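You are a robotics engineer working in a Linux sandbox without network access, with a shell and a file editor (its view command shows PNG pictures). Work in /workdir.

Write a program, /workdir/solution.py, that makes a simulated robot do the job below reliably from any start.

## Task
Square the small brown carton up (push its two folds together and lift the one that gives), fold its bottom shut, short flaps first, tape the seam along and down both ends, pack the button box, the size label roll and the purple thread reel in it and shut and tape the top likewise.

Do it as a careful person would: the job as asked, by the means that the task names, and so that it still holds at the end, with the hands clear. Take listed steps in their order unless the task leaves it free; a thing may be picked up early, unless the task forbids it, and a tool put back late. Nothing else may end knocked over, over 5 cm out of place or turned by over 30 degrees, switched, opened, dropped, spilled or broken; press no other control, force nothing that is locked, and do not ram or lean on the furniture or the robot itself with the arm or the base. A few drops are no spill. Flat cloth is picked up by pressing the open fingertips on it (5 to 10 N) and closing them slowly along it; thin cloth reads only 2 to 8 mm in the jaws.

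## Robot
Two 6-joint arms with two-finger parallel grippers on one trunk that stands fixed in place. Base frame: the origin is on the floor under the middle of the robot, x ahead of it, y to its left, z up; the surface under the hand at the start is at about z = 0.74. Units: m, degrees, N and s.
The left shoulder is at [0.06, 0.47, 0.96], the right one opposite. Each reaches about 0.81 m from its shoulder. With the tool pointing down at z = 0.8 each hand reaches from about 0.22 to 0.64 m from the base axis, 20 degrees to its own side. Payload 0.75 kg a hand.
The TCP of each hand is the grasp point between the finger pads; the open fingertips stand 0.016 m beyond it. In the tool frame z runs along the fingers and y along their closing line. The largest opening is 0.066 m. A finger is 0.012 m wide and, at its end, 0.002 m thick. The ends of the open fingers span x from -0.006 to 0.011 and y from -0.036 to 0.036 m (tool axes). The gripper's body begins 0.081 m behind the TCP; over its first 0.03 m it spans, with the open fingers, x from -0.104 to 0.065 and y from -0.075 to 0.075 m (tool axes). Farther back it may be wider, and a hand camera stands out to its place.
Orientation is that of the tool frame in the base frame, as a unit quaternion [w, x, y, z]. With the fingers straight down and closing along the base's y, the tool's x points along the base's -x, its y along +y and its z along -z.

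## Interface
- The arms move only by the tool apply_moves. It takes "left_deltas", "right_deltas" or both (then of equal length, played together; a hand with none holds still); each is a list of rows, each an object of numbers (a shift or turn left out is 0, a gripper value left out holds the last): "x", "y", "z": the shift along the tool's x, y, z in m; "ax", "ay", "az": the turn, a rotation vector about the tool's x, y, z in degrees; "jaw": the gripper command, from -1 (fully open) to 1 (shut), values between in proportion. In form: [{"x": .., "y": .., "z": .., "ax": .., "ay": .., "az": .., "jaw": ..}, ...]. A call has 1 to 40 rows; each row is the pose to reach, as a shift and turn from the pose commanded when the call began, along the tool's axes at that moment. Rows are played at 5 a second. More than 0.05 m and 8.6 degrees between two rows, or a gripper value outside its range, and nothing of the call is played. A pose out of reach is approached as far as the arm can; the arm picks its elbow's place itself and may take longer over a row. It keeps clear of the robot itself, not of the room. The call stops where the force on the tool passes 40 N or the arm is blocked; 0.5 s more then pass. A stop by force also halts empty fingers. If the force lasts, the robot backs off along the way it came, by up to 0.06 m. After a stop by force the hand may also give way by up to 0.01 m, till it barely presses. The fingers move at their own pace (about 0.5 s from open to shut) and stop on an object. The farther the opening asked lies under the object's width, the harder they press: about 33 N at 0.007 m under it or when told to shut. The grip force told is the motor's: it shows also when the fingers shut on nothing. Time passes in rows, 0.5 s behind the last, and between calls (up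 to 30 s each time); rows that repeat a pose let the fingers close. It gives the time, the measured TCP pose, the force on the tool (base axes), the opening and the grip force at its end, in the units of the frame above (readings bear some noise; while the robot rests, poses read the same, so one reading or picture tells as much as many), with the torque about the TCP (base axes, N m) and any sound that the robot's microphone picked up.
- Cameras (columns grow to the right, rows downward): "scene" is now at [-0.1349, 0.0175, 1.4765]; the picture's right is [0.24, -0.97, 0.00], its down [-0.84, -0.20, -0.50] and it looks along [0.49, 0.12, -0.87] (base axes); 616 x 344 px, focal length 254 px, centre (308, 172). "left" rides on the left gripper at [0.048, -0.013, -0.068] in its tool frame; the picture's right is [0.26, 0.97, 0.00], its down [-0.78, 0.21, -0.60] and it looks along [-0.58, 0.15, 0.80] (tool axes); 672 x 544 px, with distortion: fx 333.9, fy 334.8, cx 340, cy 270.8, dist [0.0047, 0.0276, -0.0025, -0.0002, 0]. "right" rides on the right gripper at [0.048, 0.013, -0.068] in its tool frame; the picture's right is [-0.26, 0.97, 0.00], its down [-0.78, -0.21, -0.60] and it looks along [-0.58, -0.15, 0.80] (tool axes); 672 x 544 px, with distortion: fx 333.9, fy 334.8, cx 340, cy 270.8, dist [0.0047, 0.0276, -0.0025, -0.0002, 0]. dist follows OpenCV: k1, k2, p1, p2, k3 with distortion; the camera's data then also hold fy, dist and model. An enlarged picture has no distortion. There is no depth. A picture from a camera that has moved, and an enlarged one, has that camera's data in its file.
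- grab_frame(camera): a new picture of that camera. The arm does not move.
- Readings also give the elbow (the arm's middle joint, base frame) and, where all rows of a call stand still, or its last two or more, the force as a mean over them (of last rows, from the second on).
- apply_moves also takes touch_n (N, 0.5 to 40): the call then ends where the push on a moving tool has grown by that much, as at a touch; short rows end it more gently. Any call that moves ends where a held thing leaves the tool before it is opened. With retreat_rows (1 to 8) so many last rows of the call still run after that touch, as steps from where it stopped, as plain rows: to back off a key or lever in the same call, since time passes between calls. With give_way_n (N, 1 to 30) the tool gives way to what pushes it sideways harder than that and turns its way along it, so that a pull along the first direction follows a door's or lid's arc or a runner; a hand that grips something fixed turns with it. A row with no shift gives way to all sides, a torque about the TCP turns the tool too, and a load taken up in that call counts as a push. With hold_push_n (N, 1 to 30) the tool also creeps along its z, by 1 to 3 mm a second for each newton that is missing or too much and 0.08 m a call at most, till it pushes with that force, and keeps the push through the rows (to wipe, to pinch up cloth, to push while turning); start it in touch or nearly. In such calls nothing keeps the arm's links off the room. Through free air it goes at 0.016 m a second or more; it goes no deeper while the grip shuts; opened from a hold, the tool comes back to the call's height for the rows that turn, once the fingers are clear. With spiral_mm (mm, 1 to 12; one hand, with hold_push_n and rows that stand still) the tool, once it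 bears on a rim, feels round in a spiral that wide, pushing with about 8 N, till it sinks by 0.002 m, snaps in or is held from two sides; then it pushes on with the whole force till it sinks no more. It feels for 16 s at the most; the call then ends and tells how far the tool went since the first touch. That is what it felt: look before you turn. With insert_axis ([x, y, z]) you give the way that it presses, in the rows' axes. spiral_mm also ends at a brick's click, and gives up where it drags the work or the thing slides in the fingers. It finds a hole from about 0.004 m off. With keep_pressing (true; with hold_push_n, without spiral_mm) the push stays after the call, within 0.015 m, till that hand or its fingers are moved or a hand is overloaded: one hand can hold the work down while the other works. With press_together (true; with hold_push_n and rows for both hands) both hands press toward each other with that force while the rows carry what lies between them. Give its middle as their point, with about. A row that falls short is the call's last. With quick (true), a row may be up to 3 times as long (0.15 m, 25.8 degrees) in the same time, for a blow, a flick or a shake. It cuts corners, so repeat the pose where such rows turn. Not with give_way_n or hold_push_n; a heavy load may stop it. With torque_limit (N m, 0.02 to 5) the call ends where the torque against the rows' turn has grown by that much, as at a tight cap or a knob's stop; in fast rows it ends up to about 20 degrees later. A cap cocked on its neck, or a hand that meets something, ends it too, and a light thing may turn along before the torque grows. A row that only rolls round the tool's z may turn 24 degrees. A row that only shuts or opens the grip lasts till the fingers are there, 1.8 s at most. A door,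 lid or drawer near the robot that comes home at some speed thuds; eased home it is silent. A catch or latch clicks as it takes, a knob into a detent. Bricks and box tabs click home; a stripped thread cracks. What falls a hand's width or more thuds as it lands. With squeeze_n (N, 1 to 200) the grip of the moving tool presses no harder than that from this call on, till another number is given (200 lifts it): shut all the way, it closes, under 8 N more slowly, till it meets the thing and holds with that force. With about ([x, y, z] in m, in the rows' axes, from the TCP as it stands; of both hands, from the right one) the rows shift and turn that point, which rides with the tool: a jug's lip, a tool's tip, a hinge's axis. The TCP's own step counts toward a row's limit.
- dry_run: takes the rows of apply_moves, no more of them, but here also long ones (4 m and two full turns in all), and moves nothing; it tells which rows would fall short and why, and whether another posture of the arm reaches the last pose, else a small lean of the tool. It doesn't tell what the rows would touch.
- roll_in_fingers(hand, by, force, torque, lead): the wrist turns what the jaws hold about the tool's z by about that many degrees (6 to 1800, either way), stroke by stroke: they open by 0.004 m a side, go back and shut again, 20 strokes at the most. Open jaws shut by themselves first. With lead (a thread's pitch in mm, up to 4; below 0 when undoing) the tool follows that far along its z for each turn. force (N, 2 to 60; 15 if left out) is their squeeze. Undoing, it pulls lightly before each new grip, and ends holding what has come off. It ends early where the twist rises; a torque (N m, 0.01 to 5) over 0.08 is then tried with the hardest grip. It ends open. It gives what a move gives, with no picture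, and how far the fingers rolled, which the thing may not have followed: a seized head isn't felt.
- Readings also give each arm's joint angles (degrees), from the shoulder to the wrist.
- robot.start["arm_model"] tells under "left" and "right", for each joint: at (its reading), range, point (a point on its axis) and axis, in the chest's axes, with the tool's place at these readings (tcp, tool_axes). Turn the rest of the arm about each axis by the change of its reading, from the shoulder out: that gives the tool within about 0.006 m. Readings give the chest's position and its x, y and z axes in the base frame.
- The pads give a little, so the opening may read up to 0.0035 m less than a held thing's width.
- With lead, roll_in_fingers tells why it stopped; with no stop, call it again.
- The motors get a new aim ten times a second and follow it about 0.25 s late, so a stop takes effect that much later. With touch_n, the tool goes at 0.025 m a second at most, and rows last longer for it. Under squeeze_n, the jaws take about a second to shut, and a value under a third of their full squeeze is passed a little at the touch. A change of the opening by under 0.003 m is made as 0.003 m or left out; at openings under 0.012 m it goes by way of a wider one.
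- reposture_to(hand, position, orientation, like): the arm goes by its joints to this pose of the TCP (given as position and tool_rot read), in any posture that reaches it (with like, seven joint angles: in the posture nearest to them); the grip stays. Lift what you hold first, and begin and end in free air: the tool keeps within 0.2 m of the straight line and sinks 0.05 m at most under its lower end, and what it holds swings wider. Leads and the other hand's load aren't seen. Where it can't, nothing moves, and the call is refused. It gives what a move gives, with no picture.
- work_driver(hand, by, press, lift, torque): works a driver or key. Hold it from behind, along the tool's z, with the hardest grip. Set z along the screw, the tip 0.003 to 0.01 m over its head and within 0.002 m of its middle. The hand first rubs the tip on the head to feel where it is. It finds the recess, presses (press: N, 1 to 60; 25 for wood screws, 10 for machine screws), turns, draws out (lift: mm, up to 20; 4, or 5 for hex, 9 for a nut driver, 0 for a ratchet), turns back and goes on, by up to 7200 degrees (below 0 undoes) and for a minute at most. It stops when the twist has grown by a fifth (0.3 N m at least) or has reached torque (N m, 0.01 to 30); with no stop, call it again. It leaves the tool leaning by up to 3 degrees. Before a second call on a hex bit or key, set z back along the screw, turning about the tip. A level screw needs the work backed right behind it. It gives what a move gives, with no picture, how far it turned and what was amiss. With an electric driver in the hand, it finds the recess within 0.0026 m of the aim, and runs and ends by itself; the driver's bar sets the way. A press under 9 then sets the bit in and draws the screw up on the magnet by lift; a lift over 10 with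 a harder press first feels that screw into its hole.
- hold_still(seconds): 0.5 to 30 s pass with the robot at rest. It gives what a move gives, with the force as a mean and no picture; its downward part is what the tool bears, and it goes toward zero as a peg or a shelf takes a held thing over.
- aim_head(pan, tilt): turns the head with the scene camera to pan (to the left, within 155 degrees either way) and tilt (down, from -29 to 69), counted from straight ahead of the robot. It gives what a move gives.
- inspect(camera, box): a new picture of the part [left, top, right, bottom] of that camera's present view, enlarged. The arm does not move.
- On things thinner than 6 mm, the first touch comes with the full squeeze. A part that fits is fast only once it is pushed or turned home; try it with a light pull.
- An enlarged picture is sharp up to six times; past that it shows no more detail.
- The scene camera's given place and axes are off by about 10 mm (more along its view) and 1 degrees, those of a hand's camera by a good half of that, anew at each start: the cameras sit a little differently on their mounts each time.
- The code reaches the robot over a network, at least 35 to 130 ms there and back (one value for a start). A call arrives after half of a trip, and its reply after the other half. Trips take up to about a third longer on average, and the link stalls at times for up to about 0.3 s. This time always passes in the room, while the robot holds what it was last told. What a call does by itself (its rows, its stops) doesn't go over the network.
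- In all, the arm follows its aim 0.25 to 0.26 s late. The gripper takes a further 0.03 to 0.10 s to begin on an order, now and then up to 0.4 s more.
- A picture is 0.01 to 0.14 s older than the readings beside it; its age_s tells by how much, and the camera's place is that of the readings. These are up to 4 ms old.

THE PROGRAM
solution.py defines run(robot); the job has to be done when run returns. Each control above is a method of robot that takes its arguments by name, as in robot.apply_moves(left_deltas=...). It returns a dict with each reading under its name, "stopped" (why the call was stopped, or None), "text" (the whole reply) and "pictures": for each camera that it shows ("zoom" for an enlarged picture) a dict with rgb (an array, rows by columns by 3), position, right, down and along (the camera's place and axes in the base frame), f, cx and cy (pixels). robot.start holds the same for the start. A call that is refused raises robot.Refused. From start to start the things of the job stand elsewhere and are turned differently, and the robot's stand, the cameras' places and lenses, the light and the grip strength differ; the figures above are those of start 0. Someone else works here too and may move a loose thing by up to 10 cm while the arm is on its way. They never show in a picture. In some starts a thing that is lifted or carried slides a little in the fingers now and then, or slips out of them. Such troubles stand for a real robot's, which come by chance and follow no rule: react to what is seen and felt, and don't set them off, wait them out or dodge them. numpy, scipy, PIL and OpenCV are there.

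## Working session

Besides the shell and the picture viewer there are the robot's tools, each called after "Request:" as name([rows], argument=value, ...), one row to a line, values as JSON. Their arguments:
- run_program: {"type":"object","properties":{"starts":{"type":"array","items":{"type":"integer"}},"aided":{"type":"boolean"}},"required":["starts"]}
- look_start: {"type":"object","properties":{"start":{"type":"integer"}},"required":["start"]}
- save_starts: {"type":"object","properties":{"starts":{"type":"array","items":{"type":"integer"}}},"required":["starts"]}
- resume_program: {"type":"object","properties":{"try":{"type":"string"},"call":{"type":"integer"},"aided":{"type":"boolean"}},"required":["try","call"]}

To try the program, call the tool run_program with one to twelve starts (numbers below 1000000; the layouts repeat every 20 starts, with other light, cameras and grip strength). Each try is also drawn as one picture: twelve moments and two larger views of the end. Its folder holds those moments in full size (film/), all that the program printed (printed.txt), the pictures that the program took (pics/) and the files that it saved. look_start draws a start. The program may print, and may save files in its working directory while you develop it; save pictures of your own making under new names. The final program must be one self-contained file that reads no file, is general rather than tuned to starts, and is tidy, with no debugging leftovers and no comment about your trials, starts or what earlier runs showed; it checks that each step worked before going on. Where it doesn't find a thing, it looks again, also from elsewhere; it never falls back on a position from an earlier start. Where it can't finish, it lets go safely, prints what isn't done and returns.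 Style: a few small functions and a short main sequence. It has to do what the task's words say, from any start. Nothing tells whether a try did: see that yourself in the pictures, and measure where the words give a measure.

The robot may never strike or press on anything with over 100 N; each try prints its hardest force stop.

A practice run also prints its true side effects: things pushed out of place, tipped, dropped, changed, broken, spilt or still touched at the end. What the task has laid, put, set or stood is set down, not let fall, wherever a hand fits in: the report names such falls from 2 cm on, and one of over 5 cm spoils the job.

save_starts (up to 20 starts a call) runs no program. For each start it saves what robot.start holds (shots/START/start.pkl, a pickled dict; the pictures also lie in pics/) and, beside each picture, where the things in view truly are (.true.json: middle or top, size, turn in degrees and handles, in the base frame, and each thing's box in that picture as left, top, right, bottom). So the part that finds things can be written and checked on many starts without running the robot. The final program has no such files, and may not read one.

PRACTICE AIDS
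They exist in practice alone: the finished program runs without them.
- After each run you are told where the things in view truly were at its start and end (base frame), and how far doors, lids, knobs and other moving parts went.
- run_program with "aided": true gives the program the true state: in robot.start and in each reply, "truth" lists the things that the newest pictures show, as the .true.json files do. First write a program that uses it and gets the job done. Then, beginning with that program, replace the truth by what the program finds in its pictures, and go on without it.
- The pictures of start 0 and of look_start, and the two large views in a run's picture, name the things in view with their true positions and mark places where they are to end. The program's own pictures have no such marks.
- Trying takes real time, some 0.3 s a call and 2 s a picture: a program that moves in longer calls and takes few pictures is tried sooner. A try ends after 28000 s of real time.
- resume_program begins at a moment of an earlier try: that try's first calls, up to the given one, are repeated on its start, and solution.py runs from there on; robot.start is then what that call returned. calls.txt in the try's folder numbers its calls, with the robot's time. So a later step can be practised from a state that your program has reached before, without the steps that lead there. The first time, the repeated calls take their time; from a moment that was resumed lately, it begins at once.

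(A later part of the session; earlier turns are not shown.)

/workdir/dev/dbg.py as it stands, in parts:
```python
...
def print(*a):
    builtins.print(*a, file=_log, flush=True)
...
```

Request:
resume_program(try="120_start241", call=611, aided=false)

```text
start 241: the program ran to its end; ended at 1599 s after 2 calls; force stops 0; side effects: none; picture: runs/121_start241/film.png
truly, at the start (base frame, m): small brown carton middle [0.378, -0.118, 0.742], turned -87.0 degrees; button box middle [0.283, 0.024, 0.756], turned 83.0 degrees; small brown carton inside top [0.336, -0.12, 0.808], turned -87.0 degrees; size label roll middle [0.378, 0.09, 0.755], turned 88.0 degrees; purple thread reel middle [0.532, 0.101, 0.769], turned 134.0 degrees; green thumb knob middle [0.349, 0.21, 0.757], turned -90.0 degrees; blue thumb knob middle [0.401, 0.21, 0.757], turned -90.0 degrees; tension spring middle [0.349, 0.26, 0.757], turned -90.0 degrees; yellow thumb knob middle [0.453, 0.21, 0.757], turned -90.0 degrees; tension spring middle [0.401, 0.26, 0.757], turned -90.0 degrees; spring peg board middle [0.427, 0.235, 0.747], turned -90.0 degrees; tension spring middle [0.453, 0.26, 0.757], turned -90.0 degrees; red thumb knob middle [0.505, 0.21, 0.757], turned -90.0 degrees; small brown carton back wall middle [0.386, -0.247, 0.75], turned to 178.0 degrees (shut 90.0, open 0.0); small brown carton back bottom flap middle [0.305, -0.252, 0.75], turned to 0.0 degrees (shut 90.0, open 0.0); tension spring middle [0.505, 0.26, 0.757], turned -90.0 degrees
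truly, at the end (base frame, m): small brown carton middle [0.404, -0.105, 0.79], turned -38.0 degrees; button box middle [0.338, -0.116, 0.763], turned 54.0 degrees; size label roll middle [0.407, -0.147, 0.762], turned 55.0 degrees; purple thread reel middle [0.349, -0.193, 0.772], turned -171.0 degrees; red tape gun middle [0.505, -0.479, 0.769], turned -2.0 degrees; small brown carton right wall middle [0.441, -0.218, 0.79], turned to 88.3 degrees (shut 90.0, open 0.0); small brown carton right top flap middle [0.414, -0.198, 0.834], turned to 90.1 degrees (shut 90.0, open 0.0); small brown carton back top flap middle [0.345, -0.186, 0.838], turned to 89.3 degrees (shut 90.0, open 0.0); small brown carton back wall middle [0.324, -0.213, 0.79], turned to 91.7 degrees (shut 90.0, open 0.0); small brown carton front top flap middle [0.383, -0.131, 0.838], turned to 90.4 degrees (shut 90.0, open 0.0); carton leaflet middle [0.648, -0.162, 0.873], turned -90.0 degrees; small brown carton front bottom flap middle [0.383, -0.131, 0.742], turned to 90.0 degrees (shut 90.0, open 0.0); small brown carton left top flap middle [0.314, -0.119, 0.834], turned to 90.0 degrees (shut 90.0, open 0.0); small brown carton left bottom flap middle [0.314, -0.119, 0.745], turned to 89.6 degrees (shut 90.0, open 0.0); tension spring middle [0.349, 0.26, 0.757], turned -90.0 degrees; small brown carton left wall middle [0.287, -0.099, 0.79], turned to 88.3 degrees (shut 90.0, open 0.0)
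truly, parts that move: small brown carton back wall turns from 90 (shut) to 0 (open) degrees: 178 at the start, 47.6 to 178 on the way, 91.7 at the end; small brown carton back bottom flap turns from 90 (shut) to 0 (open) degrees: 0 at the start, -1.3 to 90.4 on the way, 90 at the end; small brown carton back top flap turns from 90 (shut) to 0 (open) degrees: 0 at the start, -1.5 to 90.4 on the way, 89.3 at the end; small brown carton left wall turns from 90 (shut) to 0 (open) degrees: 2 at the start, 2 to 132.4 on the way, 88.3 at the end; small brown carton left top flap turns from 90 (shut) to 0 (open) degrees: 0 at the start, -0.3 to 140.3 on the way, 90 at the end; small brown carton left bottom flap turns from 90 (shut) to 0 (open) degrees: 0 at the start, -0.5 to 140.5 on the way, 89.6 at the end; small brown carton front top flap turns from 90 (shut) to 0 (open) degrees: 0 at the start, -1.5 to 90.4 on the way, 90.4 at the end; small brown carton front bottom flap turns from 90 (shut) to 0 (open) degrees: 0 at the start, -1.4 to 90.4 on the way, 90 at the end
```

```bash
cd /workdir; ls runs/121_start241
```

```text
calls.txt
far.png
film
film.png
pics
printed.txt
solution.py
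```

View /workdir/runs/121_start241/far.png

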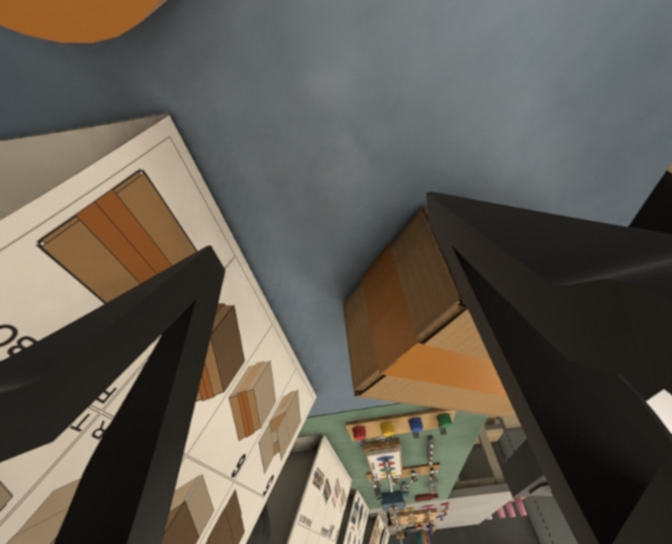

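Request:
resume_program(try="120_start242", call=622, aided=false)

```text
start 242: the program ran to its end; ended at 1577 s after 2 calls; force stops 0; side effects: none; picture: runs/122_start242/film.png
truly, at the start (base frame, m): small brown carton middle [0.354, -0.058, 0.742], turned -89.0 degrees; button box middle [0.325, 0.137, 0.756], turned -84.0 degrees; small brown carton inside top [0.312, -0.059, 0.808], turned -89.0 degrees; size label roll middle [0.445, 0.086, 0.755], turned -168.0 degrees; purple thread reel middle [0.485, 0.166, 0.769], turned -140.0 degrees; small brown carton left wall middle [0.353, -0.028, 0.748], turned to 2.0 degrees (shut 90.0, open 0.0); small brown carton left bottom flap middle [0.276, -0.029, 0.748], turned to 0.0 degrees (shut 90.0, open 0.0); small brown carton back wall middle [0.357, -0.188, 0.75], turned to 178.0 degrees (shut 90.0, open 0.0); small brown carton front bottom flap middle [0.272, -0.06, 0.742], turned to 0.0 degrees (shut 90.0, open 0.0); small brown carton back bottom flap middle [0.275, -0.19, 0.75], turned to 0.0 degrees (shut 90.0, open 0.0); small brown carton left top flap middle [0.43, -0.026, 0.748], turned to 0.0 degrees (shut 90.0, open 0.0); small brown carton front top flap middle [0.435, -0.056, 0.742], turned to 0.0 degrees (shut 90.0, open 0.0); small brown carton back top flap middle [0.438, -0.186, 0.75], turned to 0.0 degrees (shut 90.0, open 0.0); green thumb knob middle [0.349, 0.31, 0.757], turned -90.0 degrees; blue thumb knob middle [0.401, 0.31, 0.757], turned -90.0 degrees; yellow thumb knob middle [0.453, 0.31, 0.757], turned -90.0 degrees
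truly, at the end (base frame, m): small brown carton middle [0.4, -0.061, 0.79], turned -36.0 degrees; button box middle [0.336, -0.077, 0.763], turned -125.0 degrees; small brown carton inside top [0.361, -0.115, 0.748], turned -36.0 degrees; size label roll middle [0.408, -0.1, 0.762], turned -176.0 degrees; purple thread reel middle [0.349, -0.152, 0.772], turned -1.0 degrees; red tape gun middle [0.508, -0.377, 0.769], turned 7.0 degrees; small brown carton right wall middle [0.441, -0.173, 0.79], turned to 88.1 degrees (shut 90.0, open 0.0); small brown carton right top flap middle [0.413, -0.155, 0.834], turned to 90.3 degrees (shut 90.0, open 0.0); small brown carton back top flap middle [0.344, -0.145, 0.839], turned to 89.1 degrees (shut 90.0, open 0.0); small brown carton back wall middle [0.325, -0.172, 0.79], turned to 91.9 degrees (shut 90.0, open 0.0); yellow t-shirt middle [0.436, -0.607, 0.763], its own corners (two of the hem, then the upper outer ends) [[0.347, -0.627, 0.742], [0.417, -0.686, 0.755], [0.491, -0.695, 0.751], [0.401, -0.506, 0.741]], the middle of its top edge [0.543, -0.64, 0.754], 24% lying open; small brown carton front top flap middle [0.38, -0.088, 0.838], turned to 90.4 degrees (shut 90.0, open 0.0); tension spring middle [0.349, 0.36, 0.757], turned -90.0 degrees; green thumb knob middle [0.349, 0.31, 0.757], turned -90.0 degrees; small brown carton front bottom flap middle [0.38, -0.088, 0.742], turned to 90.0 degrees (shut 90.0, open 0.0); small brown carton left top flap middle [0.311, -0.079, 0.834], turned to 90.1 degrees (shut 90.0, open 0.0)
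truly, parts that move: small brown carton left wall turns from 90 (shut) to 0 (open) degrees: 2 at the start, 2 to 131.9 on the way, 88.1 at the end; small brown carton left bottom flap turns from 90 (shut) to 0 (open) degrees: 0 at the start, -1.1 to 145.5 on the way, 89.6 at the end; small brown carton back wall turns from 90 (shut) to 0 (open) degrees: 178 at the start, 48.1 to 178 on the way, 91.9 at the end; small brown carton front bottom flap turns from 90 (shut) to 0 (open) degrees: 0 at the start, -1.4 to 90.4 on the way, 90 at the end; small brown carton back bottom flap turns from 90 (shut) to 0 (open) degrees: 0 at the start, -2.6 to 90.4 on the way, 90 at the end; small brown carton left top flap turns from 90 (shut) to 0 (open) degrees: 0 at the start, -0.2 to 141.6 on the way, 90.1 at the end; small brown carton front top flap turns from 90 (shut) to 0 (open) degrees: 0 at the start, -1.2 to 90.4 on the way, 90.4 at the end; small brown carton back top flap turns from 90 (shut) to 0 (open) degrees: 0 at the start, -2.3 to 90.4 on the way, 89.1 at the end
```

Request:
resume_program(try="120_start249", call=657, aided=false)

```text
start 249: the program ran to its end; ended at 1635 s after 2 calls; force stops 0; side effects: none; picture: runs/123_start249/film.png
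truly, at the start (base frame, m): small brown carton middle [0.392, -0.007, 0.742], turned -91.0 degrees; button box middle [0.338, 0.154, 0.756], turned -165.0 degrees; small brown carton inside top [0.35, -0.006, 0.808], turned -91.0 degrees; size label roll middle [0.476, 0.189, 0.755], turned 77.0 degrees; purple thread reel middle [0.55, 0.195, 0.769], turned -101.0 degrees; green thumb knob middle [0.399, 0.31, 0.757], turned -90.0 degrees; small brown carton back bottom flap middle [0.308, -0.135, 0.75], turned to 0.0 degrees (shut 90.0, open 0.0); small brown carton back wall middle [0.389, -0.137, 0.75], turned to 178.0 degrees (shut 90.0, open 0.0); small brown carton front bottom flap middle [0.311, -0.005, 0.742], turned to 0.0 degrees (shut 90.0, open 0.0); small brown carton left bottom flap middle [0.315, 0.025, 0.748], turned to 0.0 degrees (shut 90.0, open 0.0); blue thumb knob middle [0.451, 0.31, 0.757], turned -90.0 degrees; small brown carton left wall middle [0.393, 0.023, 0.748], turned to 2.0 degrees (shut 90.0, open 0.0); tension spring middle [0.399, 0.36, 0.757], turned -90.0 degrees; small brown carton back top flap middle [0.47, -0.139, 0.75], turned to 0.0 degrees (shut 90.0, open 0.0); yellow thumb knob middle [0.503, 0.31, 0.757], turned -90.0 degrees; small brown carton front top flap middle [0.473, -0.009, 0.742], turned to 0.0 degrees (shut 90.0, open 0.0)
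truly, at the end (base frame, m): small brown carton middle [0.412, -0.059, 0.79], turned -37.0 degrees; button box middle [0.353, -0.068, 0.763], turned 53.0 degrees; size label roll middle [0.422, -0.11, 0.762], turned -139.0 degrees; purple thread reel middle [0.359, -0.149, 0.772], turned 55.0 degrees; red tape gun middle [0.442, -0.383, 0.769], turned 11.0 degrees; small brown carton right wall middle [0.451, -0.173, 0.79], turned to 87.2 degrees (shut 90.0, open 0.0); small brown carton right top flap middle [0.423, -0.154, 0.834], turned to 90.0 degrees (shut 90.0, open 0.0); yellow t-shirt middle [0.486, -0.607, 0.763], its own corners (two of the hem, then the upper outer ends) [[0.397, -0.627, 0.742], [0.467, -0.686, 0.755], [0.541, -0.695, 0.751], [0.451, -0.506, 0.741]], the middle of its top edge [0.593, -0.64, 0.754], 24% lying open; small brown carton back top flap middle [0.356, -0.142, 0.839], turned to 89.2 degrees (shut 90.0, open 0.0); small brown carton back wall middle [0.336, -0.169, 0.79], turned to 92.8 degrees (shut 90.0, open 0.0); small brown carton front top flap middle [0.392, -0.085, 0.838], turned to 90.4 degrees (shut 90.0, open 0.0); small brown carton front bottom flap middle [0.392, -0.085, 0.742], turned to 90.0 degrees (shut 90.0, open 0.0); small brown carton left top flap middle [0.324, -0.074, 0.834], turned to 90.0 degrees (shut 90.0, open 0.0); tension spring middle [0.399, 0.36, 0.757], turned -90.0 degrees; green thumb knob middle [0.399, 0.31, 0.757], turned -90.0 degrees; small brown carton left bottom flap middle [0.324, -0.074, 0.745], turned to 89.6 degrees (shut 90.0, open 0.0)
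truly, parts that move: small brown carton back bottom flap turns from 90 (shut) to 0 (open) degrees: 0 at the start, -2.3 to 90.4 on the way, 90 at the end; small brown carton back wall turns from 90 (shut) to 0 (open) degrees: 178 at the start, 47.4 to 178 on the way, 92.8 at the end; small brown carton front bottom flap turns from 90 (shut) to 0 (open) degrees: 0 at the start, -1.4 to 90.4 on the way, 90 at the end; small brown carton left bottom flap turns from 90 (shut) to 0 (open) degrees: 0 at the start, -1.3 to 144.3 on the way, 89.6 at the end; small brown carton left wall turns from 90 (shut) to 0 (open) degrees: 2 at the start, 2 to 132.6 on the way, 87.2 at the end; small brown carton back top flap turns from 90 (shut) to 0 (open) degrees: 0 at the start, -0.6 to 90.4 on the way, 89.2 at the end; small brown carton front top flap turns from 90 (shut) to 0 (open) degrees: 0 at the start, -2 to 90.4 on the way, 90.4 at the end; small brown carton left top flap turns from 90 (shut) to 0 (open) degrees: 0 at the start, -0.5 to 144.8 on the way, 90 at the end
```

Request:
resume_program(try="120_start240", call=579, aided=false)

```text
start 240: the program ran to its end; ended at 1471 s after 2 calls; force stops 0; side effects: none; picture: runs/124_start240/film.png
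truly, at the start (base frame, m): small brown carton middle [0.434, -0.113, 0.742], turned -102.0 degrees; button box middle [0.364, 0.104, 0.756], turned 82.0 degrees; small brown carton inside top [0.392, -0.104, 0.808], turned -102.0 degrees; size label roll middle [0.465, 0.052, 0.755], turned 161.0 degrees; purple thread reel middle [0.444, 0.179, 0.769], turned -99.0 degrees; small brown carton back bottom flap middle [0.326, -0.223, 0.75], turned to 0.0 degrees (shut 90.0, open 0.0); small brown carton back wall middle [0.406, -0.24, 0.75], turned to 178.0 degrees (shut 90.0, open 0.0); green thumb knob middle [0.399, 0.26, 0.757], turned -90.0 degrees; small brown carton left bottom flap middle [0.364, -0.067, 0.748], turned to 0.0 degrees (shut 90.0, open 0.0); small brown carton back top flap middle [0.485, -0.258, 0.75], turned to 0.0 degrees (shut 90.0, open 0.0); blue thumb knob middle [0.451, 0.26, 0.757], turned -90.0 degrees; small brown carton front bottom flap middle [0.354, -0.096, 0.742], turned to 0.0 degrees (shut 90.0, open 0.0); small brown carton left wall middle [0.44, -0.084, 0.748], turned to 2.0 degrees (shut 90.0, open 0.0); tension spring middle [0.399, 0.31, 0.757], turned -90.0 degrees; yellow thumb knob middle [0.503, 0.26, 0.757], turned -90.0 degrees; small brown carton front top flap middle [0.513, -0.131, 0.742], turned to 0.0 degrees (shut 90.0, open 0.0)
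truly, at the end (base frame, m): small brown carton middle [0.425, -0.062, 0.79], turned -34.0 degrees; button box middle [0.361, -0.078, 0.763], turned 58.0 degrees; small brown carton inside top [0.388, -0.118, 0.748], turned -34.0 degrees; size label roll middle [0.443, -0.107, 0.762], turned 161.0 degrees; purple thread reel middle [0.372, -0.147, 0.772], turned -49.0 degrees; red tape gun middle [0.49, -0.443, 0.769], turned -8.0 degrees; small brown carton right wall middle [0.471, -0.174, 0.79], turned to 87.2 degrees (shut 90.0, open 0.0); small brown carton right top flap middle [0.442, -0.156, 0.834], turned to 90.1 degrees (shut 90.0, open 0.0); small brown carton back top flap middle [0.374, -0.149, 0.839], turned to 88.9 degrees (shut 90.0, open 0.0); small brown carton back wall middle [0.356, -0.177, 0.79], turned to 92.8 degrees (shut 90.0, open 0.0); small brown carton back bottom flap middle [0.374, -0.149, 0.742], turned to 90.0 degrees (shut 90.0, open 0.0); small brown carton front top flap middle [0.406, -0.09, 0.838], turned to 90.4 degrees (shut 90.0, open 0.0); yellow t-shirt middle [0.486, -0.657, 0.763], its own corners (two of the hem, then the upper outer ends) [[0.397, -0.677, 0.742], [0.467, -0.736, 0.755], [0.542, -0.745, 0.751], [0.451, -0.556, 0.741]], the middle of its top edge [0.593, -0.69, 0.754], 24% lying open; small brown carton left top flap middle [0.338, -0.083, 0.834], turned to 90.0 degrees (shut 90.0, open 0.0); small brown carton front bottom flap middle [0.406, -0.09, 0.742], turned to 90.0 degrees (shut 90.0, open 0.0); tension spring middle [0.399, 0.31, 0.757], turned -90.0 degrees
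truly, parts that move: small brown carton back bottom flap turns from 90 (shut) to 0 (open) degrees: 0 at the start, -3.3 to 90.4 on the way, 90 at the end; small brown carton back wall turns from 90 (shut) to 0 (open) degrees: 178 at the start, 48.4 to 178 on the way, 92.8 at the end; small brown carton left bottom flap turns from 90 (shut) to 0 (open) degrees: 0 at the start, -0.9 to 143.8 on the way, 89.6 at the end; small brown carton back top flap turns from 90 (shut) to 0 (open) degrees: 0 at the start, -1.4 to 90.4 on the way, 88.9 at the end; small brown carton front bottom flap turns from 90 (shut) to 0 (open) degrees: 0 at the start, -1.4 to 90.4 on the way, 90 at the end; small brown carton left wall turns from 90 (shut) to 0 (open) degrees: 2 at the start, 2 to 131.6 on the way, 87.2 at the end; small brown carton front top flap turns from 90 (shut) to 0 (open) degrees: 0 at the start, -1.5 to 90.4 on the way, 90.4 at the end; small brown carton left top flap turns from 90 (shut) to 0 (open) degrees: 0 at the start, -0.8 to 144.4 on the way, 90 at the end
```

Request:
resume_program(try="120_start243", call=628, aided=false)

```text
start 243: the program ran to its end; ended at 1661 s after 2 calls; force stops 0; side effects: none; picture: runs/125_start243/film.png
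truly, at the start (base frame, m): small brown carton middle [0.347, -0.129, 0.742], turned -100.0 degrees; button box middle [0.437, 0.13, 0.756], turned 27.0 degrees; small brown carton inside top [0.306, -0.122, 0.808], turned -100.0 degrees; size label roll middle [0.311, 0.056, 0.755], turned 44.0 degrees; purple thread reel middle [0.454, 0.02, 0.769], turned 68.0 degrees; green thumb knob middle [0.349, 0.21, 0.757], turned -90.0 degrees; blue thumb knob middle [0.401, 0.21, 0.757], turned -90.0 degrees; yellow thumb knob middle [0.453, 0.21, 0.757], turned -90.0 degrees; small brown carton left wall middle [0.352, -0.1, 0.748], turned to 2.0 degrees (shut 90.0, open 0.0); small brown carton left bottom flap middle [0.276, -0.087, 0.748], turned to 0.0 degrees (shut 90.0, open 0.0); tension spring middle [0.349, 0.26, 0.757], turned -90.0 degrees; tension spring middle [0.401, 0.26, 0.757], turned -90.0 degrees; spring peg board middle [0.427, 0.235, 0.747], turned -90.0 degrees; small brown carton left top flap middle [0.429, -0.112, 0.748], turned to 0.0 degrees (shut 90.0, open 0.0); red thumb knob middle [0.505, 0.21, 0.757], turned -90.0 degrees; tension spring middle [0.453, 0.26, 0.757], turned -90.0 degrees
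truly, at the end (base frame, m): small brown carton middle [0.413, -0.117, 0.79], turned -36.0 degrees; button box middle [0.352, -0.13, 0.763], turned -129.0 degrees; size label roll middle [0.423, -0.168, 0.762], turned -28.0 degrees; purple thread reel middle [0.361, -0.208, 0.774], turned -89.0 degrees; red tape gun middle [0.464, -0.485, 0.769], turned 9.0 degrees; small brown carton right wall middle [0.453, -0.23, 0.79], turned to 88.3 degrees (shut 90.0, open 0.0); small brown carton right top flap middle [0.426, -0.211, 0.834], turned to 90.0 degrees (shut 90.0, open 0.0); small brown carton back top flap middle [0.357, -0.201, 0.838], turned to 89.3 degrees (shut 90.0, open 0.0); small brown carton back wall middle [0.337, -0.227, 0.79], turned to 91.7 degrees (shut 90.0, open 0.0); small brown carton front top flap middle [0.394, -0.144, 0.838], turned to 90.4 degrees (shut 90.0, open 0.0); carton leaflet middle [0.648, -0.161, 0.873], turned -90.0 degrees; small brown carton left top flap middle [0.325, -0.134, 0.834], turned to 90.0 degrees (shut 90.0, open 0.0); small brown carton left bottom flap middle [0.325, -0.134, 0.745], turned to 89.6 degrees (shut 90.0, open 0.0); small brown carton left wall middle [0.297, -0.115, 0.79], turned to 88.3 degrees (shut 90.0, open 0.0); tension spring middle [0.349, 0.26, 0.757], turned -90.0 degrees; eyelet bar middle [0.362, 0.44, 0.75], turned -88.0 degrees
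truly, parts that move: small brown carton left wall turns from 90 (shut) to 0 (open) degrees: 2 at the start, 2 to 132.6 on the way, 88.3 at the end; small brown carton left bottom flap turns from 90 (shut) to 0 (open) degrees: 0 at the start, -0.7 to 141.7 on the way, 89.6 at the end; small brown carton left top flap turns from 90 (shut) to 0 (open) degrees: 0 at the start, -0.3 to 143.1 on the way, 90 at the end; small brown carton back wall turns from 90 (shut) to 0 (open) degrees: 178 at the start, 47.4 to 178 on the way, 91.7 at the end; small brown carton back top flap turns from 90 (shut) to 0 (open) degrees: 0 at the start, -1.2 to 90.4 on the way, 89.3 at the end; small brown carton back bottom flap turns from 90 (shut) to 0 (open) degrees: 0 at the start, -1.4 to 90.4 on the way, 90 at the end; small brown carton front top flap turns from 90 (shut) to 0 (open) degrees: 0 at the start, -1.4 to 90.4 on the way, 90.4 at the end; small brown carton front bottom flap turns from 90 (shut) to 0 (open) degrees: 0 at the start, -1.4 to 90.4 on the way, 90 at the end
```

Request:
resume_program(try="120_start244", call=558, aided=false)

```text
start 244: the program ran to its end; ended at 1454 s after 2 calls; force stops 0; side effects: none; picture: runs/126_start244/film.png
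truly, at the start (base frame, m): small brown carton middle [0.355, -0.106, 0.742], turned -96.0 degrees; button box middle [0.285, 0.063, 0.756], turned -98.0 degrees; small brown carton inside top [0.313, -0.101, 0.808], turned -96.0 degrees; size label roll middle [0.39, 0.07, 0.755], turned 93.0 degrees; purple thread reel middle [0.518, 0.094, 0.769], turned -23.0 degrees; small brown carton back top flap middle [0.423, -0.243, 0.75], turned to 0.0 degrees (shut 90.0, open 0.0); carton leaflet middle [0.603, -0.179, 0.873], turned -91.0 degrees; small brown carton back wall middle [0.342, -0.235, 0.75], turned to 178.0 degrees (shut 90.0, open 0.0); red tape gun middle [0.444, -0.5, 0.769], turned -9.0 degrees; small brown carton front top flap middle [0.436, -0.114, 0.742], turned to 0.0 degrees (shut 90.0, open 0.0); small brown carton back bottom flap middle [0.261, -0.226, 0.75], turned to 0.0 degrees (shut 90.0, open 0.0); small brown carton left top flap middle [0.435, -0.084, 0.748], turned to 0.0 degrees (shut 90.0, open 0.0); small brown carton left wall middle [0.358, -0.076, 0.748], turned to 2.0 degrees (shut 90.0, open 0.0); small brown carton left bottom flap middle [0.281, -0.068, 0.748], turned to 0.0 degrees (shut 90.0, open 0.0); green thumb knob middle [0.349, 0.21, 0.757], turned -90.0 degrees; small brown carton front bottom flap middle [0.274, -0.097, 0.742], turned to 0.0 degrees (shut 90.0, open 0.0)
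truly, at the end (base frame, m): small brown carton middle [0.385, -0.072, 0.79], turned -37.0 degrees; button box middle [0.322, -0.082, 0.763], turned -133.0 degrees; small brown carton inside top [0.345, -0.125, 0.748], turned -37.0 degrees; size label roll middle [0.396, -0.118, 0.762], turned 56.0 degrees; purple thread reel middle [0.327, -0.159, 0.772], turned 124.0 degrees; red tape gun middle [0.437, -0.507, 0.769], turned -11.0 degrees; small brown carton right wall middle [0.421, -0.184, 0.79], turned to 89.9 degrees (shut 90.0, open 0.0); small brown carton right top flap middle [0.395, -0.163, 0.834], turned to 90.3 degrees (shut 90.0, open 0.0); carton leaflet middle [0.648, -0.182, 0.873], turned -90.0 degrees; small brown carton back top flap middle [0.324, -0.152, 0.838], turned to 89.9 degrees (shut 90.0, open 0.0); small brown carton back wall middle [0.304, -0.178, 0.79], turned to 90.1 degrees (shut 90.0, open 0.0); small brown carton front top flap middle [0.365, -0.098, 0.838], turned to 90.4 degrees (shut 90.0, open 0.0); small brown carton back bottom flap middle [0.324, -0.152, 0.742], turned to 90.0 degrees (shut 90.0, open 0.0); small brown carton front bottom flap middle [0.365, -0.098, 0.742], turned to 90.0 degrees (shut 90.0, open 0.0); small brown carton left top flap middle [0.294, -0.086, 0.834], turned to 90.5 degrees (shut 90.0, open 0.0); tension spring middle [0.349, 0.26, 0.757], turned -90.0 degrees
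truly, parts that move: small brown carton back top flap turns from 90 (shut) to 0 (open) degrees: 0 at the start, -1.5 to 90.4 on the way, 89.9 at the end; small brown carton back wall turns from 90 (shut) to 0 (open) degrees: 178 at the start, 47.2 to 178 on the way, 90.1 at the end; small brown carton front top flap turns from 90 (shut) to 0 (open) degrees: 0 at the start, -1.8 to 90.4 on the way, 90.4 at the end; small brown carton back bottom flap turns from 90 (shut) to 0 (open) degrees: 0 at the start, -1.5 to 90.4 on the way, 90 at the end; small brown carton left top flap turns from 90 (shut) to 0 (open) degrees: 0 at the start, -0.7 to 142.4 on the way, 90.5 at the end; small brown carton left wall turns from 90 (shut) to 0 (open) degrees: 2 at the start, 2 to 132.8 on the way, 89.9 at the end; small brown carton left bottom flap turns from 90 (shut) to 0 (open) degrees: 0 at the start, -1.3 to 144.2 on the way, 89.7 at the end; small brown carton front bottom flap turns from 90 (shut) to 0 (open) degrees: 0 at the start, -1.4 to 90.4 on the way, 90 at the end
```

Request:
resume_program(try="120_start245", call=590, aided=false)

```text
start 245: the program ran to its end; ended at 1538 s after 2 calls; force stops 0; side effects: none; picture: runs/127_start245/film.png
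truly, at the start (base frame, m): small brown carton middle [0.392, -0.161, 0.742], turned -92.0 degrees; button box middle [0.299, -0.001, 0.756], turned -90.0 degrees; small brown carton inside top [0.35, -0.16, 0.808], turned -92.0 degrees; size label roll middle [0.407, 0.067, 0.755], turned 43.0 degrees; purple thread reel middle [0.492, 0.034, 0.769], turned 34.0 degrees; small brown carton back wall middle [0.388, -0.291, 0.75], turned to 178.0 degrees (shut 90.0, open 0.0); small brown carton back bottom flap middle [0.307, -0.288, 0.75], turned to 0.0 degrees (shut 90.0, open 0.0); small brown carton back top flap middle [0.47, -0.293, 0.75], turned to 0.0 degrees (shut 90.0, open 0.0); small brown carton left wall middle [0.393, -0.131, 0.748], turned to 2.0 degrees (shut 90.0, open 0.0); small brown carton front bottom flap middle [0.311, -0.159, 0.742], turned to 0.0 degrees (shut 90.0, open 0.0); small brown carton left bottom flap middle [0.316, -0.129, 0.748], turned to 0.0 degrees (shut 90.0, open 0.0); small brown carton front top flap middle [0.473, -0.163, 0.742], turned to 0.0 degrees (shut 90.0, open 0.0); small brown carton left top flap middle [0.47, -0.133, 0.748], turned to 0.0 degrees (shut 90.0, open 0.0); carton leaflet middle [0.636, -0.16, 0.873], turned -90.0 degrees; red tape gun middle [0.431, -0.475, 0.769], turned 5.0 degrees; green thumb knob middle [0.349, 0.21, 0.757], turned -90.0 degrees
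truly, at the end (base frame, m): small brown carton middle [0.338, -0.247, 0.79], turned 146.0 degrees; button box middle [0.351, -0.146, 0.763], turned -124.0 degrees; small brown carton inside top [0.376, -0.192, 0.748], turned 146.0 degrees; size label roll middle [0.424, -0.184, 0.762], turned 18.0 degrees; purple thread reel middle [0.36, -0.22, 0.772], turned -142.0 degrees; red tape gun middle [0.44, -0.475, 0.769], turned 5.0 degrees; small brown carton left wall middle [0.455, -0.245, 0.79], turned to 88.2 degrees (shut 90.0, open 0.0); small brown carton left top flap middle [0.427, -0.227, 0.833], turned to 91.2 degrees (shut 90.0, open 0.0); small brown carton front top flap middle [0.357, -0.22, 0.838], turned to 90.2 degrees (shut 90.0, open 0.0); small brown carton left bottom flap middle [0.427, -0.227, 0.745], turned to 89.7 degrees (shut 90.0, open 0.0); small brown carton back top flap middle [0.392, -0.162, 0.838], turned to 90.5 degrees (shut 90.0, open 0.0); small brown carton front bottom flap middle [0.357, -0.22, 0.742], turned to 90.0 degrees (shut 90.0, open 0.0); small brown carton back wall middle [0.411, -0.135, 0.79], turned to 91.8 degrees (shut 90.0, open 0.0); small brown carton back bottom flap middle [0.392, -0.162, 0.742], turned to 90.0 degrees (shut 90.0, open 0.0); small brown carton right top flap middle [0.322, -0.154, 0.833], turned to 92.4 degrees (shut 90.0, open 0.0); carton leaflet middle [0.647, -0.158, 0.873], turned -90.0 degrees
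truly, parts that move: small brown carton back wall turns from 90 (shut) to 0 (open) degrees: 178 at the start, 46.8 to 178 on the way, 91.8 at the end; small brown carton back bottom flap turns from 90 (shut) to 0 (open) degrees: 0 at the start, -2.2 to 90.5 on the way, 90 at the end; small brown carton back top flap turns from 90 (shut) to 0 (open) degrees: 0 at the start, -3 to 90.5 on the way, 90.5 at the end; small brown carton left wall turns from 90 (shut) to 0 (open) degrees: 2 at the start, 2 to 133.2 on the way, 88.2 at the end; small brown carton front bottom flap turns from 90 (shut) to 0 (open) degrees: 0 at the start, -0.7 to 90.4 on the way, 90 at the end; small brown carton left bottom flap turns from 90 (shut) to 0 (open) degrees: 0 at the start, 0 to 146.7 on the way, 89.7 at the end; small brown carton front top flap turns from 90 (shut) to 0 (open) degrees: 0 at the start, -1.8 to 90.6 on the way, 90.2 at the end; small brown carton left top flap turns from 90 (shut) to 0 (open) degrees: 0 at the start, -1.4 to 145.2 on the way, 91.2 at the end
```

Request:
resume_program(try="120_start246", call=603, aided=false)

```text
start 246: the program ran to its end; ended at 1533 s after 2 calls; force stops 0; side effects: none; picture: runs/128_start246/film.png
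truly, at the start (base frame, m): small brown carton middle [0.477, -0.115, 0.742], turned -90.0 degrees; button box middle [0.369, 0.05, 0.756], turned -152.0 degrees; small brown carton inside top [0.435, -0.115, 0.808], turned -90.0 degrees; size label roll middle [0.498, 0.131, 0.755], turned 73.0 degrees; purple thread reel middle [0.507, 0.04, 0.769], turned -40.0 degrees; green thumb knob middle [0.449, 0.21, 0.757], turned -90.0 degrees; small brown carton left bottom flap middle [0.4, -0.085, 0.748], turned to 0.0 degrees (shut 90.0, open 0.0); small brown carton back bottom flap middle [0.396, -0.245, 0.75], turned to 0.0 degrees (shut 90.0, open 0.0); blue thumb knob middle [0.501, 0.21, 0.757], turned -90.0 degrees; tension spring middle [0.449, 0.26, 0.757], turned -90.0 degrees; small brown carton front bottom flap middle [0.396, -0.115, 0.742], turned to 0.0 degrees (shut 90.0, open 0.0); small brown carton left wall middle [0.477, -0.085, 0.748], turned to 2.0 degrees (shut 90.0, open 0.0); tension spring middle [0.501, 0.26, 0.757], turned -90.0 degrees; yellow thumb knob middle [0.553, 0.21, 0.757], turned -90.0 degrees; small brown carton back wall middle [0.477, -0.245, 0.75], turned to 178.0 degrees (shut 90.0, open 0.0); spring peg board middle [0.527, 0.235, 0.747], turned -90.0 degrees
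truly, at the end (base frame, m): small brown carton middle [0.441, -0.074, 0.79], turned -30.0 degrees; button box middle [0.378, -0.099, 0.763], turned -122.0 degrees; small brown carton inside top [0.408, -0.132, 0.748], turned -30.0 degrees; size label roll middle [0.459, -0.119, 0.762], turned 17.0 degrees; purple thread reel middle [0.397, -0.162, 0.772], turned 155.0 degrees; red tape gun middle [0.534, -0.455, 0.769], turned 11.0 degrees; small brown carton right top flap middle [0.464, -0.163, 0.834], turned to 90.0 degrees (shut 90.0, open 0.0); small brown carton right wall middle [0.492, -0.18, 0.79], turned to 90.0 degrees (shut 90.0, open 0.0); small brown carton back wall middle [0.375, -0.19, 0.79], turned to 90.0 degrees (shut 90.0, open 0.0); small brown carton back top flap middle [0.392, -0.161, 0.839], turned to 89.0 degrees (shut 90.0, open 0.0); small brown carton back bottom flap middle [0.392, -0.161, 0.742], turned to 90.0 degrees (shut 90.0, open 0.0); small brown carton front top flap middle [0.425, -0.103, 0.838], turned to 90.4 degrees (shut 90.0, open 0.0); small brown carton left top flap middle [0.353, -0.101, 0.834], turned to 90.1 degrees (shut 90.0, open 0.0); small brown carton front bottom flap middle [0.425, -0.103, 0.742], turned to 90.0 degrees (shut 90.0, open 0.0); small brown carton left bottom flap middle [0.353, -0.101, 0.745], turned to 89.7 degrees (shut 90.0, open 0.0); small brown carton left wall middle [0.324, -0.084, 0.79], turned to 90.0 degrees (shut 90.0, open 0.0)
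truly, parts that move: small brown carton left bottom flap turns from 90 (shut) to 0 (open) degrees: 0 at the start, -0.8 to 145 on the way, 89.7 at the end; small brown carton back bottom flap turns from 90 (shut) to 0 (open) degrees: 0 at the start, -3.4 to 90.4 on the way, 90 at the end; small brown carton front bottom flap turns from 90 (shut) to 0 (open) degrees: 0 at the start, -1.4 to 90.4 on the way, 90 at the end; small brown carton left wall turns from 90 (shut) to 0 (open) degrees: 2 at the start, 2 to 134.1 on the way, 90 at the end; small brown carton back wall turns from 90 (shut) to 0 (open) degrees: 178 at the start, 45.9 to 178 on the way, 90 at the end; small brown carton back top flap turns from 90 (shut) to 0 (open) degrees: 0 at the start, -1.3 to 90.4 on the way, 89 at the end; small brown carton left top flap turns from 90 (shut) to 0 (open) degrees: 0 at the start, -0.7 to 144.2 on the way, 90.1 at the end; small brown carton front top flap turns from 90 (shut) to 0 (open) degrees: 0 at the start, -1.4 to 90.4 on the way, 90.4 at the end
```

Request:
resume_program(try="120_start247", call=638, aided=false)

```text
start 247: the program ran to its end; ended at 1637 s after 2 calls; force stops 0; side effects: none; picture: runs/129_start247/film.png
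truly, at the start (base frame, m): small brown carton middle [0.427, 0.035, 0.742], turned -90.0 degrees; button box middle [0.323, 0.178, 0.756], turned 143.0 degrees; small brown carton inside top [0.385, 0.035, 0.808], turned -90.0 degrees; size label roll middle [0.447, 0.23, 0.755], turned -90.0 degrees; purple thread reel middle [0.593, 0.256, 0.769], turned 13.0 degrees; green thumb knob middle [0.399, 0.36, 0.757], turned -90.0 degrees; blue thumb knob middle [0.451, 0.36, 0.757], turned -90.0 degrees; tension spring middle [0.399, 0.41, 0.757], turned -90.0 degrees; tension spring middle [0.451, 0.41, 0.757], turned -90.0 degrees; yellow thumb knob middle [0.503, 0.36, 0.757], turned -90.0 degrees; tension spring middle [0.503, 0.41, 0.757], turned -90.0 degrees; spring peg board middle [0.477, 0.385, 0.747], turned -90.0 degrees; red thumb knob middle [0.555, 0.36, 0.757], turned -90.0 degrees; tension spring middle [0.555, 0.41, 0.757], turned -90.0 degrees; small brown carton back bottom flap middle [0.346, -0.095, 0.75], turned to 0.0 degrees (shut 90.0, open 0.0); small brown carton front bottom flap middle [0.346, 0.035, 0.742], turned to 0.0 degrees (shut 90.0, open 0.0)
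truly, at the end (base frame, m): small brown carton middle [0.435, -0.062, 0.79], turned -36.0 degrees; size label roll middle [0.449, -0.111, 0.762], turned 117.0 degrees; red tape gun middle [0.469, -0.32, 0.769], turned 7.0 degrees; small brown carton right wall middle [0.475, -0.174, 0.79], turned to 88.3 degrees (shut 90.0, open 0.0); small brown carton right top flap middle [0.448, -0.155, 0.834], turned to 90.1 degrees (shut 90.0, open 0.0); yellow t-shirt middle [0.486, -0.557, 0.763], its own corners (two of the hem, then the upper outer ends) [[0.397, -0.577, 0.742], [0.467, -0.636, 0.755], [0.541, -0.645, 0.751], [0.451, -0.456, 0.741]], the middle of its top edge [0.593, -0.59, 0.754], 24% lying open; small brown carton back wall middle [0.359, -0.172, 0.79], turned to 91.7 degrees (shut 90.0, open 0.0); small brown carton back top flap middle [0.378, -0.145, 0.838], turned to 89.7 degrees (shut 90.0, open 0.0); small brown carton back bottom flap middle [0.378, -0.145, 0.742], turned to 90.0 degrees (shut 90.0, open 0.0); small brown carton front top flap middle [0.415, -0.089, 0.838], turned to 90.4 degrees (shut 90.0, open 0.0); small brown carton left top flap middle [0.346, -0.079, 0.834], turned to 90.1 degrees (shut 90.0, open 0.0); green thumb knob middle [0.399, 0.36, 0.757], turned -90.0 degrees; tension spring middle [0.399, 0.41, 0.757], turned -90.0 degrees; small brown carton left wall middle [0.318, -0.06, 0.79], turned to 88.3 degrees (shut 90.0, open 0.0); blue thumb knob middle [0.451, 0.36, 0.757], turned -90.0 degrees; tension spring middle [0.451, 0.41, 0.757], turned -90.0 degrees
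truly, parts that move: small brown carton back bottom flap turns from 90 (shut) to 0 (open) degrees: 0 at the start, -3.9 to 90.4 on the way, 90 at the end; small brown carton front bottom flap turns from 90 (shut) to 0 (open) degrees: 0 at the start, -0.2 to 90.4 on the way, 90 at the end; small brown carton left bottom flap turns from 90 (shut) to 0 (open) degrees: 0 at the start, -0.4 to 145.4 on the way, 89.7 at the end; small brown carton left wall turns from 90 (shut) to 0 (open) degrees: 2 at the start, 2 to 134.7 on the way, 88.3 at the end; small brown carton left top flap turns from 90 (shut) to 0 (open) degrees: 0 at the start, -1.2 to 143 on the way, 90.1 at the end; small brown carton front top flap turns from 90 (shut) to 0 (open) degrees: 0 at the start, -1.5 to 90.4 on the way, 90.4 at the end; small brown carton back wall turns from 90 (shut) to 0 (open) degrees: 178 at the start, 45.3 to 178 on the way, 91.7 at the end; small brown carton back top flap turns from 90 (shut) to 0 (open) degrees: 0 at the start, -0.9 to 90.4 on the way, 89.7 at the end
```

Request:
resume_program(try="120_start248", call=597, aided=false)

```text
start 248: the program ran to its end; ended at 1512 s after 2 calls; force stops 0; side effects: none; picture: runs/130_start248/film.png
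truly, at the start (base frame, m): small brown carton middle [0.353, -0.155, 0.742], turned -84.0 degrees; button box middle [0.515, 0.116, 0.756], turned 68.0 degrees; small brown carton inside top [0.311, -0.159, 0.808], turned -84.0 degrees; size label roll middle [0.369, 0.072, 0.755], turned -30.0 degrees; purple thread reel middle [0.497, 0.021, 0.769], turned 119.0 degrees; green thumb knob middle [0.349, 0.21, 0.757], turned -90.0 degrees; blue thumb knob middle [0.401, 0.21, 0.757], turned -90.0 degrees; yellow thumb knob middle [0.453, 0.21, 0.757], turned -90.0 degrees; small brown carton back wall middle [0.366, -0.284, 0.75], turned to 178.0 degrees (shut 90.0, open 0.0); small brown carton left wall middle [0.35, -0.125, 0.748], turned to 2.0 degrees (shut 90.0, open 0.0); small brown carton left top flap middle [0.427, -0.117, 0.748], turned to 0.0 degrees (shut 90.0, open 0.0); small brown carton back bottom flap middle [0.285, -0.292, 0.75], turned to 0.0 degrees (shut 90.0, open 0.0); tension spring middle [0.349, 0.26, 0.757], turned -90.0 degrees; small brown carton back top flap middle [0.447, -0.276, 0.75], turned to 0.0 degrees (shut 90.0, open 0.0); tension spring middle [0.401, 0.26, 0.757], turned -90.0 degrees; spring peg board middle [0.427, 0.235, 0.747], turned -90.0 degrees
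truly, at the end (base frame, m): small brown carton middle [0.41, -0.11, 0.79], turned -35.0 degrees; button box middle [0.352, -0.121, 0.763], turned 56.0 degrees; small brown carton inside top [0.372, -0.165, 0.748], turned -35.0 degrees; size label roll middle [0.423, -0.16, 0.762], turned -25.0 degrees; purple thread reel middle [0.361, -0.2, 0.772], turned -62.0 degrees; small brown carton right wall middle [0.453, -0.222, 0.79], turned to 87.9 degrees (shut 90.0, open 0.0); small brown carton right top flap middle [0.425, -0.204, 0.834], turned to 90.2 degrees (shut 90.0, open 0.0); red tape gun middle [0.536, -0.478, 0.769], turned -4.0 degrees; small brown carton back top flap middle [0.356, -0.195, 0.838], turned to 89.9 degrees (shut 90.0, open 0.0); small brown carton back wall middle [0.337, -0.222, 0.79], turned to 92.1 degrees (shut 90.0, open 0.0); small brown carton front top flap middle [0.391, -0.137, 0.838], turned to 90.4 degrees (shut 90.0, open 0.0); carton leaflet middle [0.648, -0.162, 0.873], turned -90.0 degrees; small brown carton left top flap middle [0.322, -0.129, 0.834], turned to 90.0 degrees (shut 90.0, open 0.0); small brown carton left wall middle [0.294, -0.111, 0.79], turned to 87.9 degrees (shut 90.0, open 0.0); tension spring middle [0.349, 0.26, 0.757], turned -90.0 degrees; eyelet bar middle [0.362, 0.44, 0.75], turned -88.0 degrees
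truly, parts that move: small brown carton back wall turns from 90 (shut) to 0 (open) degrees: 178 at the start, 46 to 178 on the way, 92.1 at the end; small brown carton left wall turns from 90 (shut) to 0 (open) degrees: 2 at the start, 2 to 134 on the way, 87.9 at the end; small brown carton left top flap turns from 90 (shut) to 0 (open) degrees: 0 at the start, -0.1 to 143.6 on the way, 90 at the end; small brown carton back bottom flap turns from 90 (shut) to 0 (open) degrees: 0 at the start, -1.3 to 90.4 on the way, 90 at the end; small brown carton back top flap turns from 90 (shut) to 0 (open) degrees: 0 at the start, -0.7 to 90.5 on the way, 89.9 at the end; small brown carton front bottom flap turns from 90 (shut) to 0 (open) degrees: 0 at the start, -1.4 to 90.4 on the way, 90 at the end; small brown carton left bottom flap turns from 90 (shut) to 0 (open) degrees: 0 at the start, -0.8 to 144.4 on the way, 89.7 at the end; small brown carton front top flap turns from 90 (shut) to 0 (open) degrees: 0 at the start, -2.5 to 90.4 on the way, 90.4 at the end
```

```bash
cd /workdir && cp final_115.py solution.py && cmp solution.py runs/120_start240/solution.py && echo "solution.py = the tried file"
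python3 - <<'E'
import glob
from PIL import Image, ImageDraw
W=Image.new('RGB',(5*310,2*340))
for i,s in enumerate(range(240,250)):
    f=[k for k in glob.glob(f'/workdir/runs/1[23]*_start{s}/far.png')][0]
    im=Image.open(f).convert('RGB').crop((270,180,560,498)).resize((310,340),Image.LANCZOS)
    ImageDraw.Draw(im).text((3,3),str(s),fill=(255,255,0))
    W.paste(im,((i%5)*310,(i//5)*340))
W.save('/tmp/m.png')
E
grep -nE "open\(|imread|imwrite|pickle|truth|np\.load|TODO|debug|trial|run [0-9]|start [0-9]" solution.py; grep -n "print(" solution.py; python3 -c "import ast;ast.parse(open('/workdir/solution.py').read());print('parses')"
```

```text
solution.py = the tried file
488:                trial = 2 * x - before if change is None else x + change
489:                value = score(trial)
491:                    x, best = trial, value
1739:            print(f'Stopped, as {trouble}. Not done:', '; '.join(name for name, _ in STEPS[done:]))
1742:    print('The carton is packed and taped.')
parses
```

View /tmp/m.png

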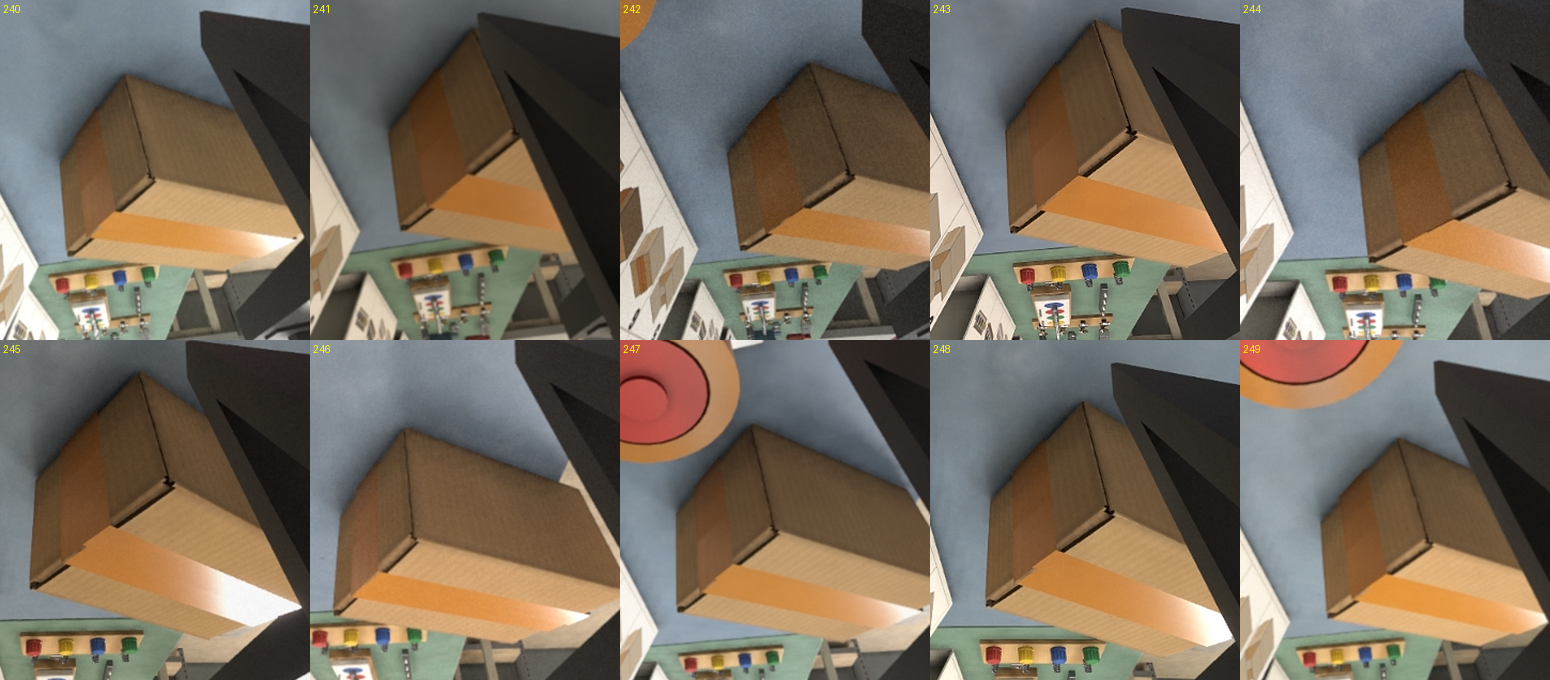

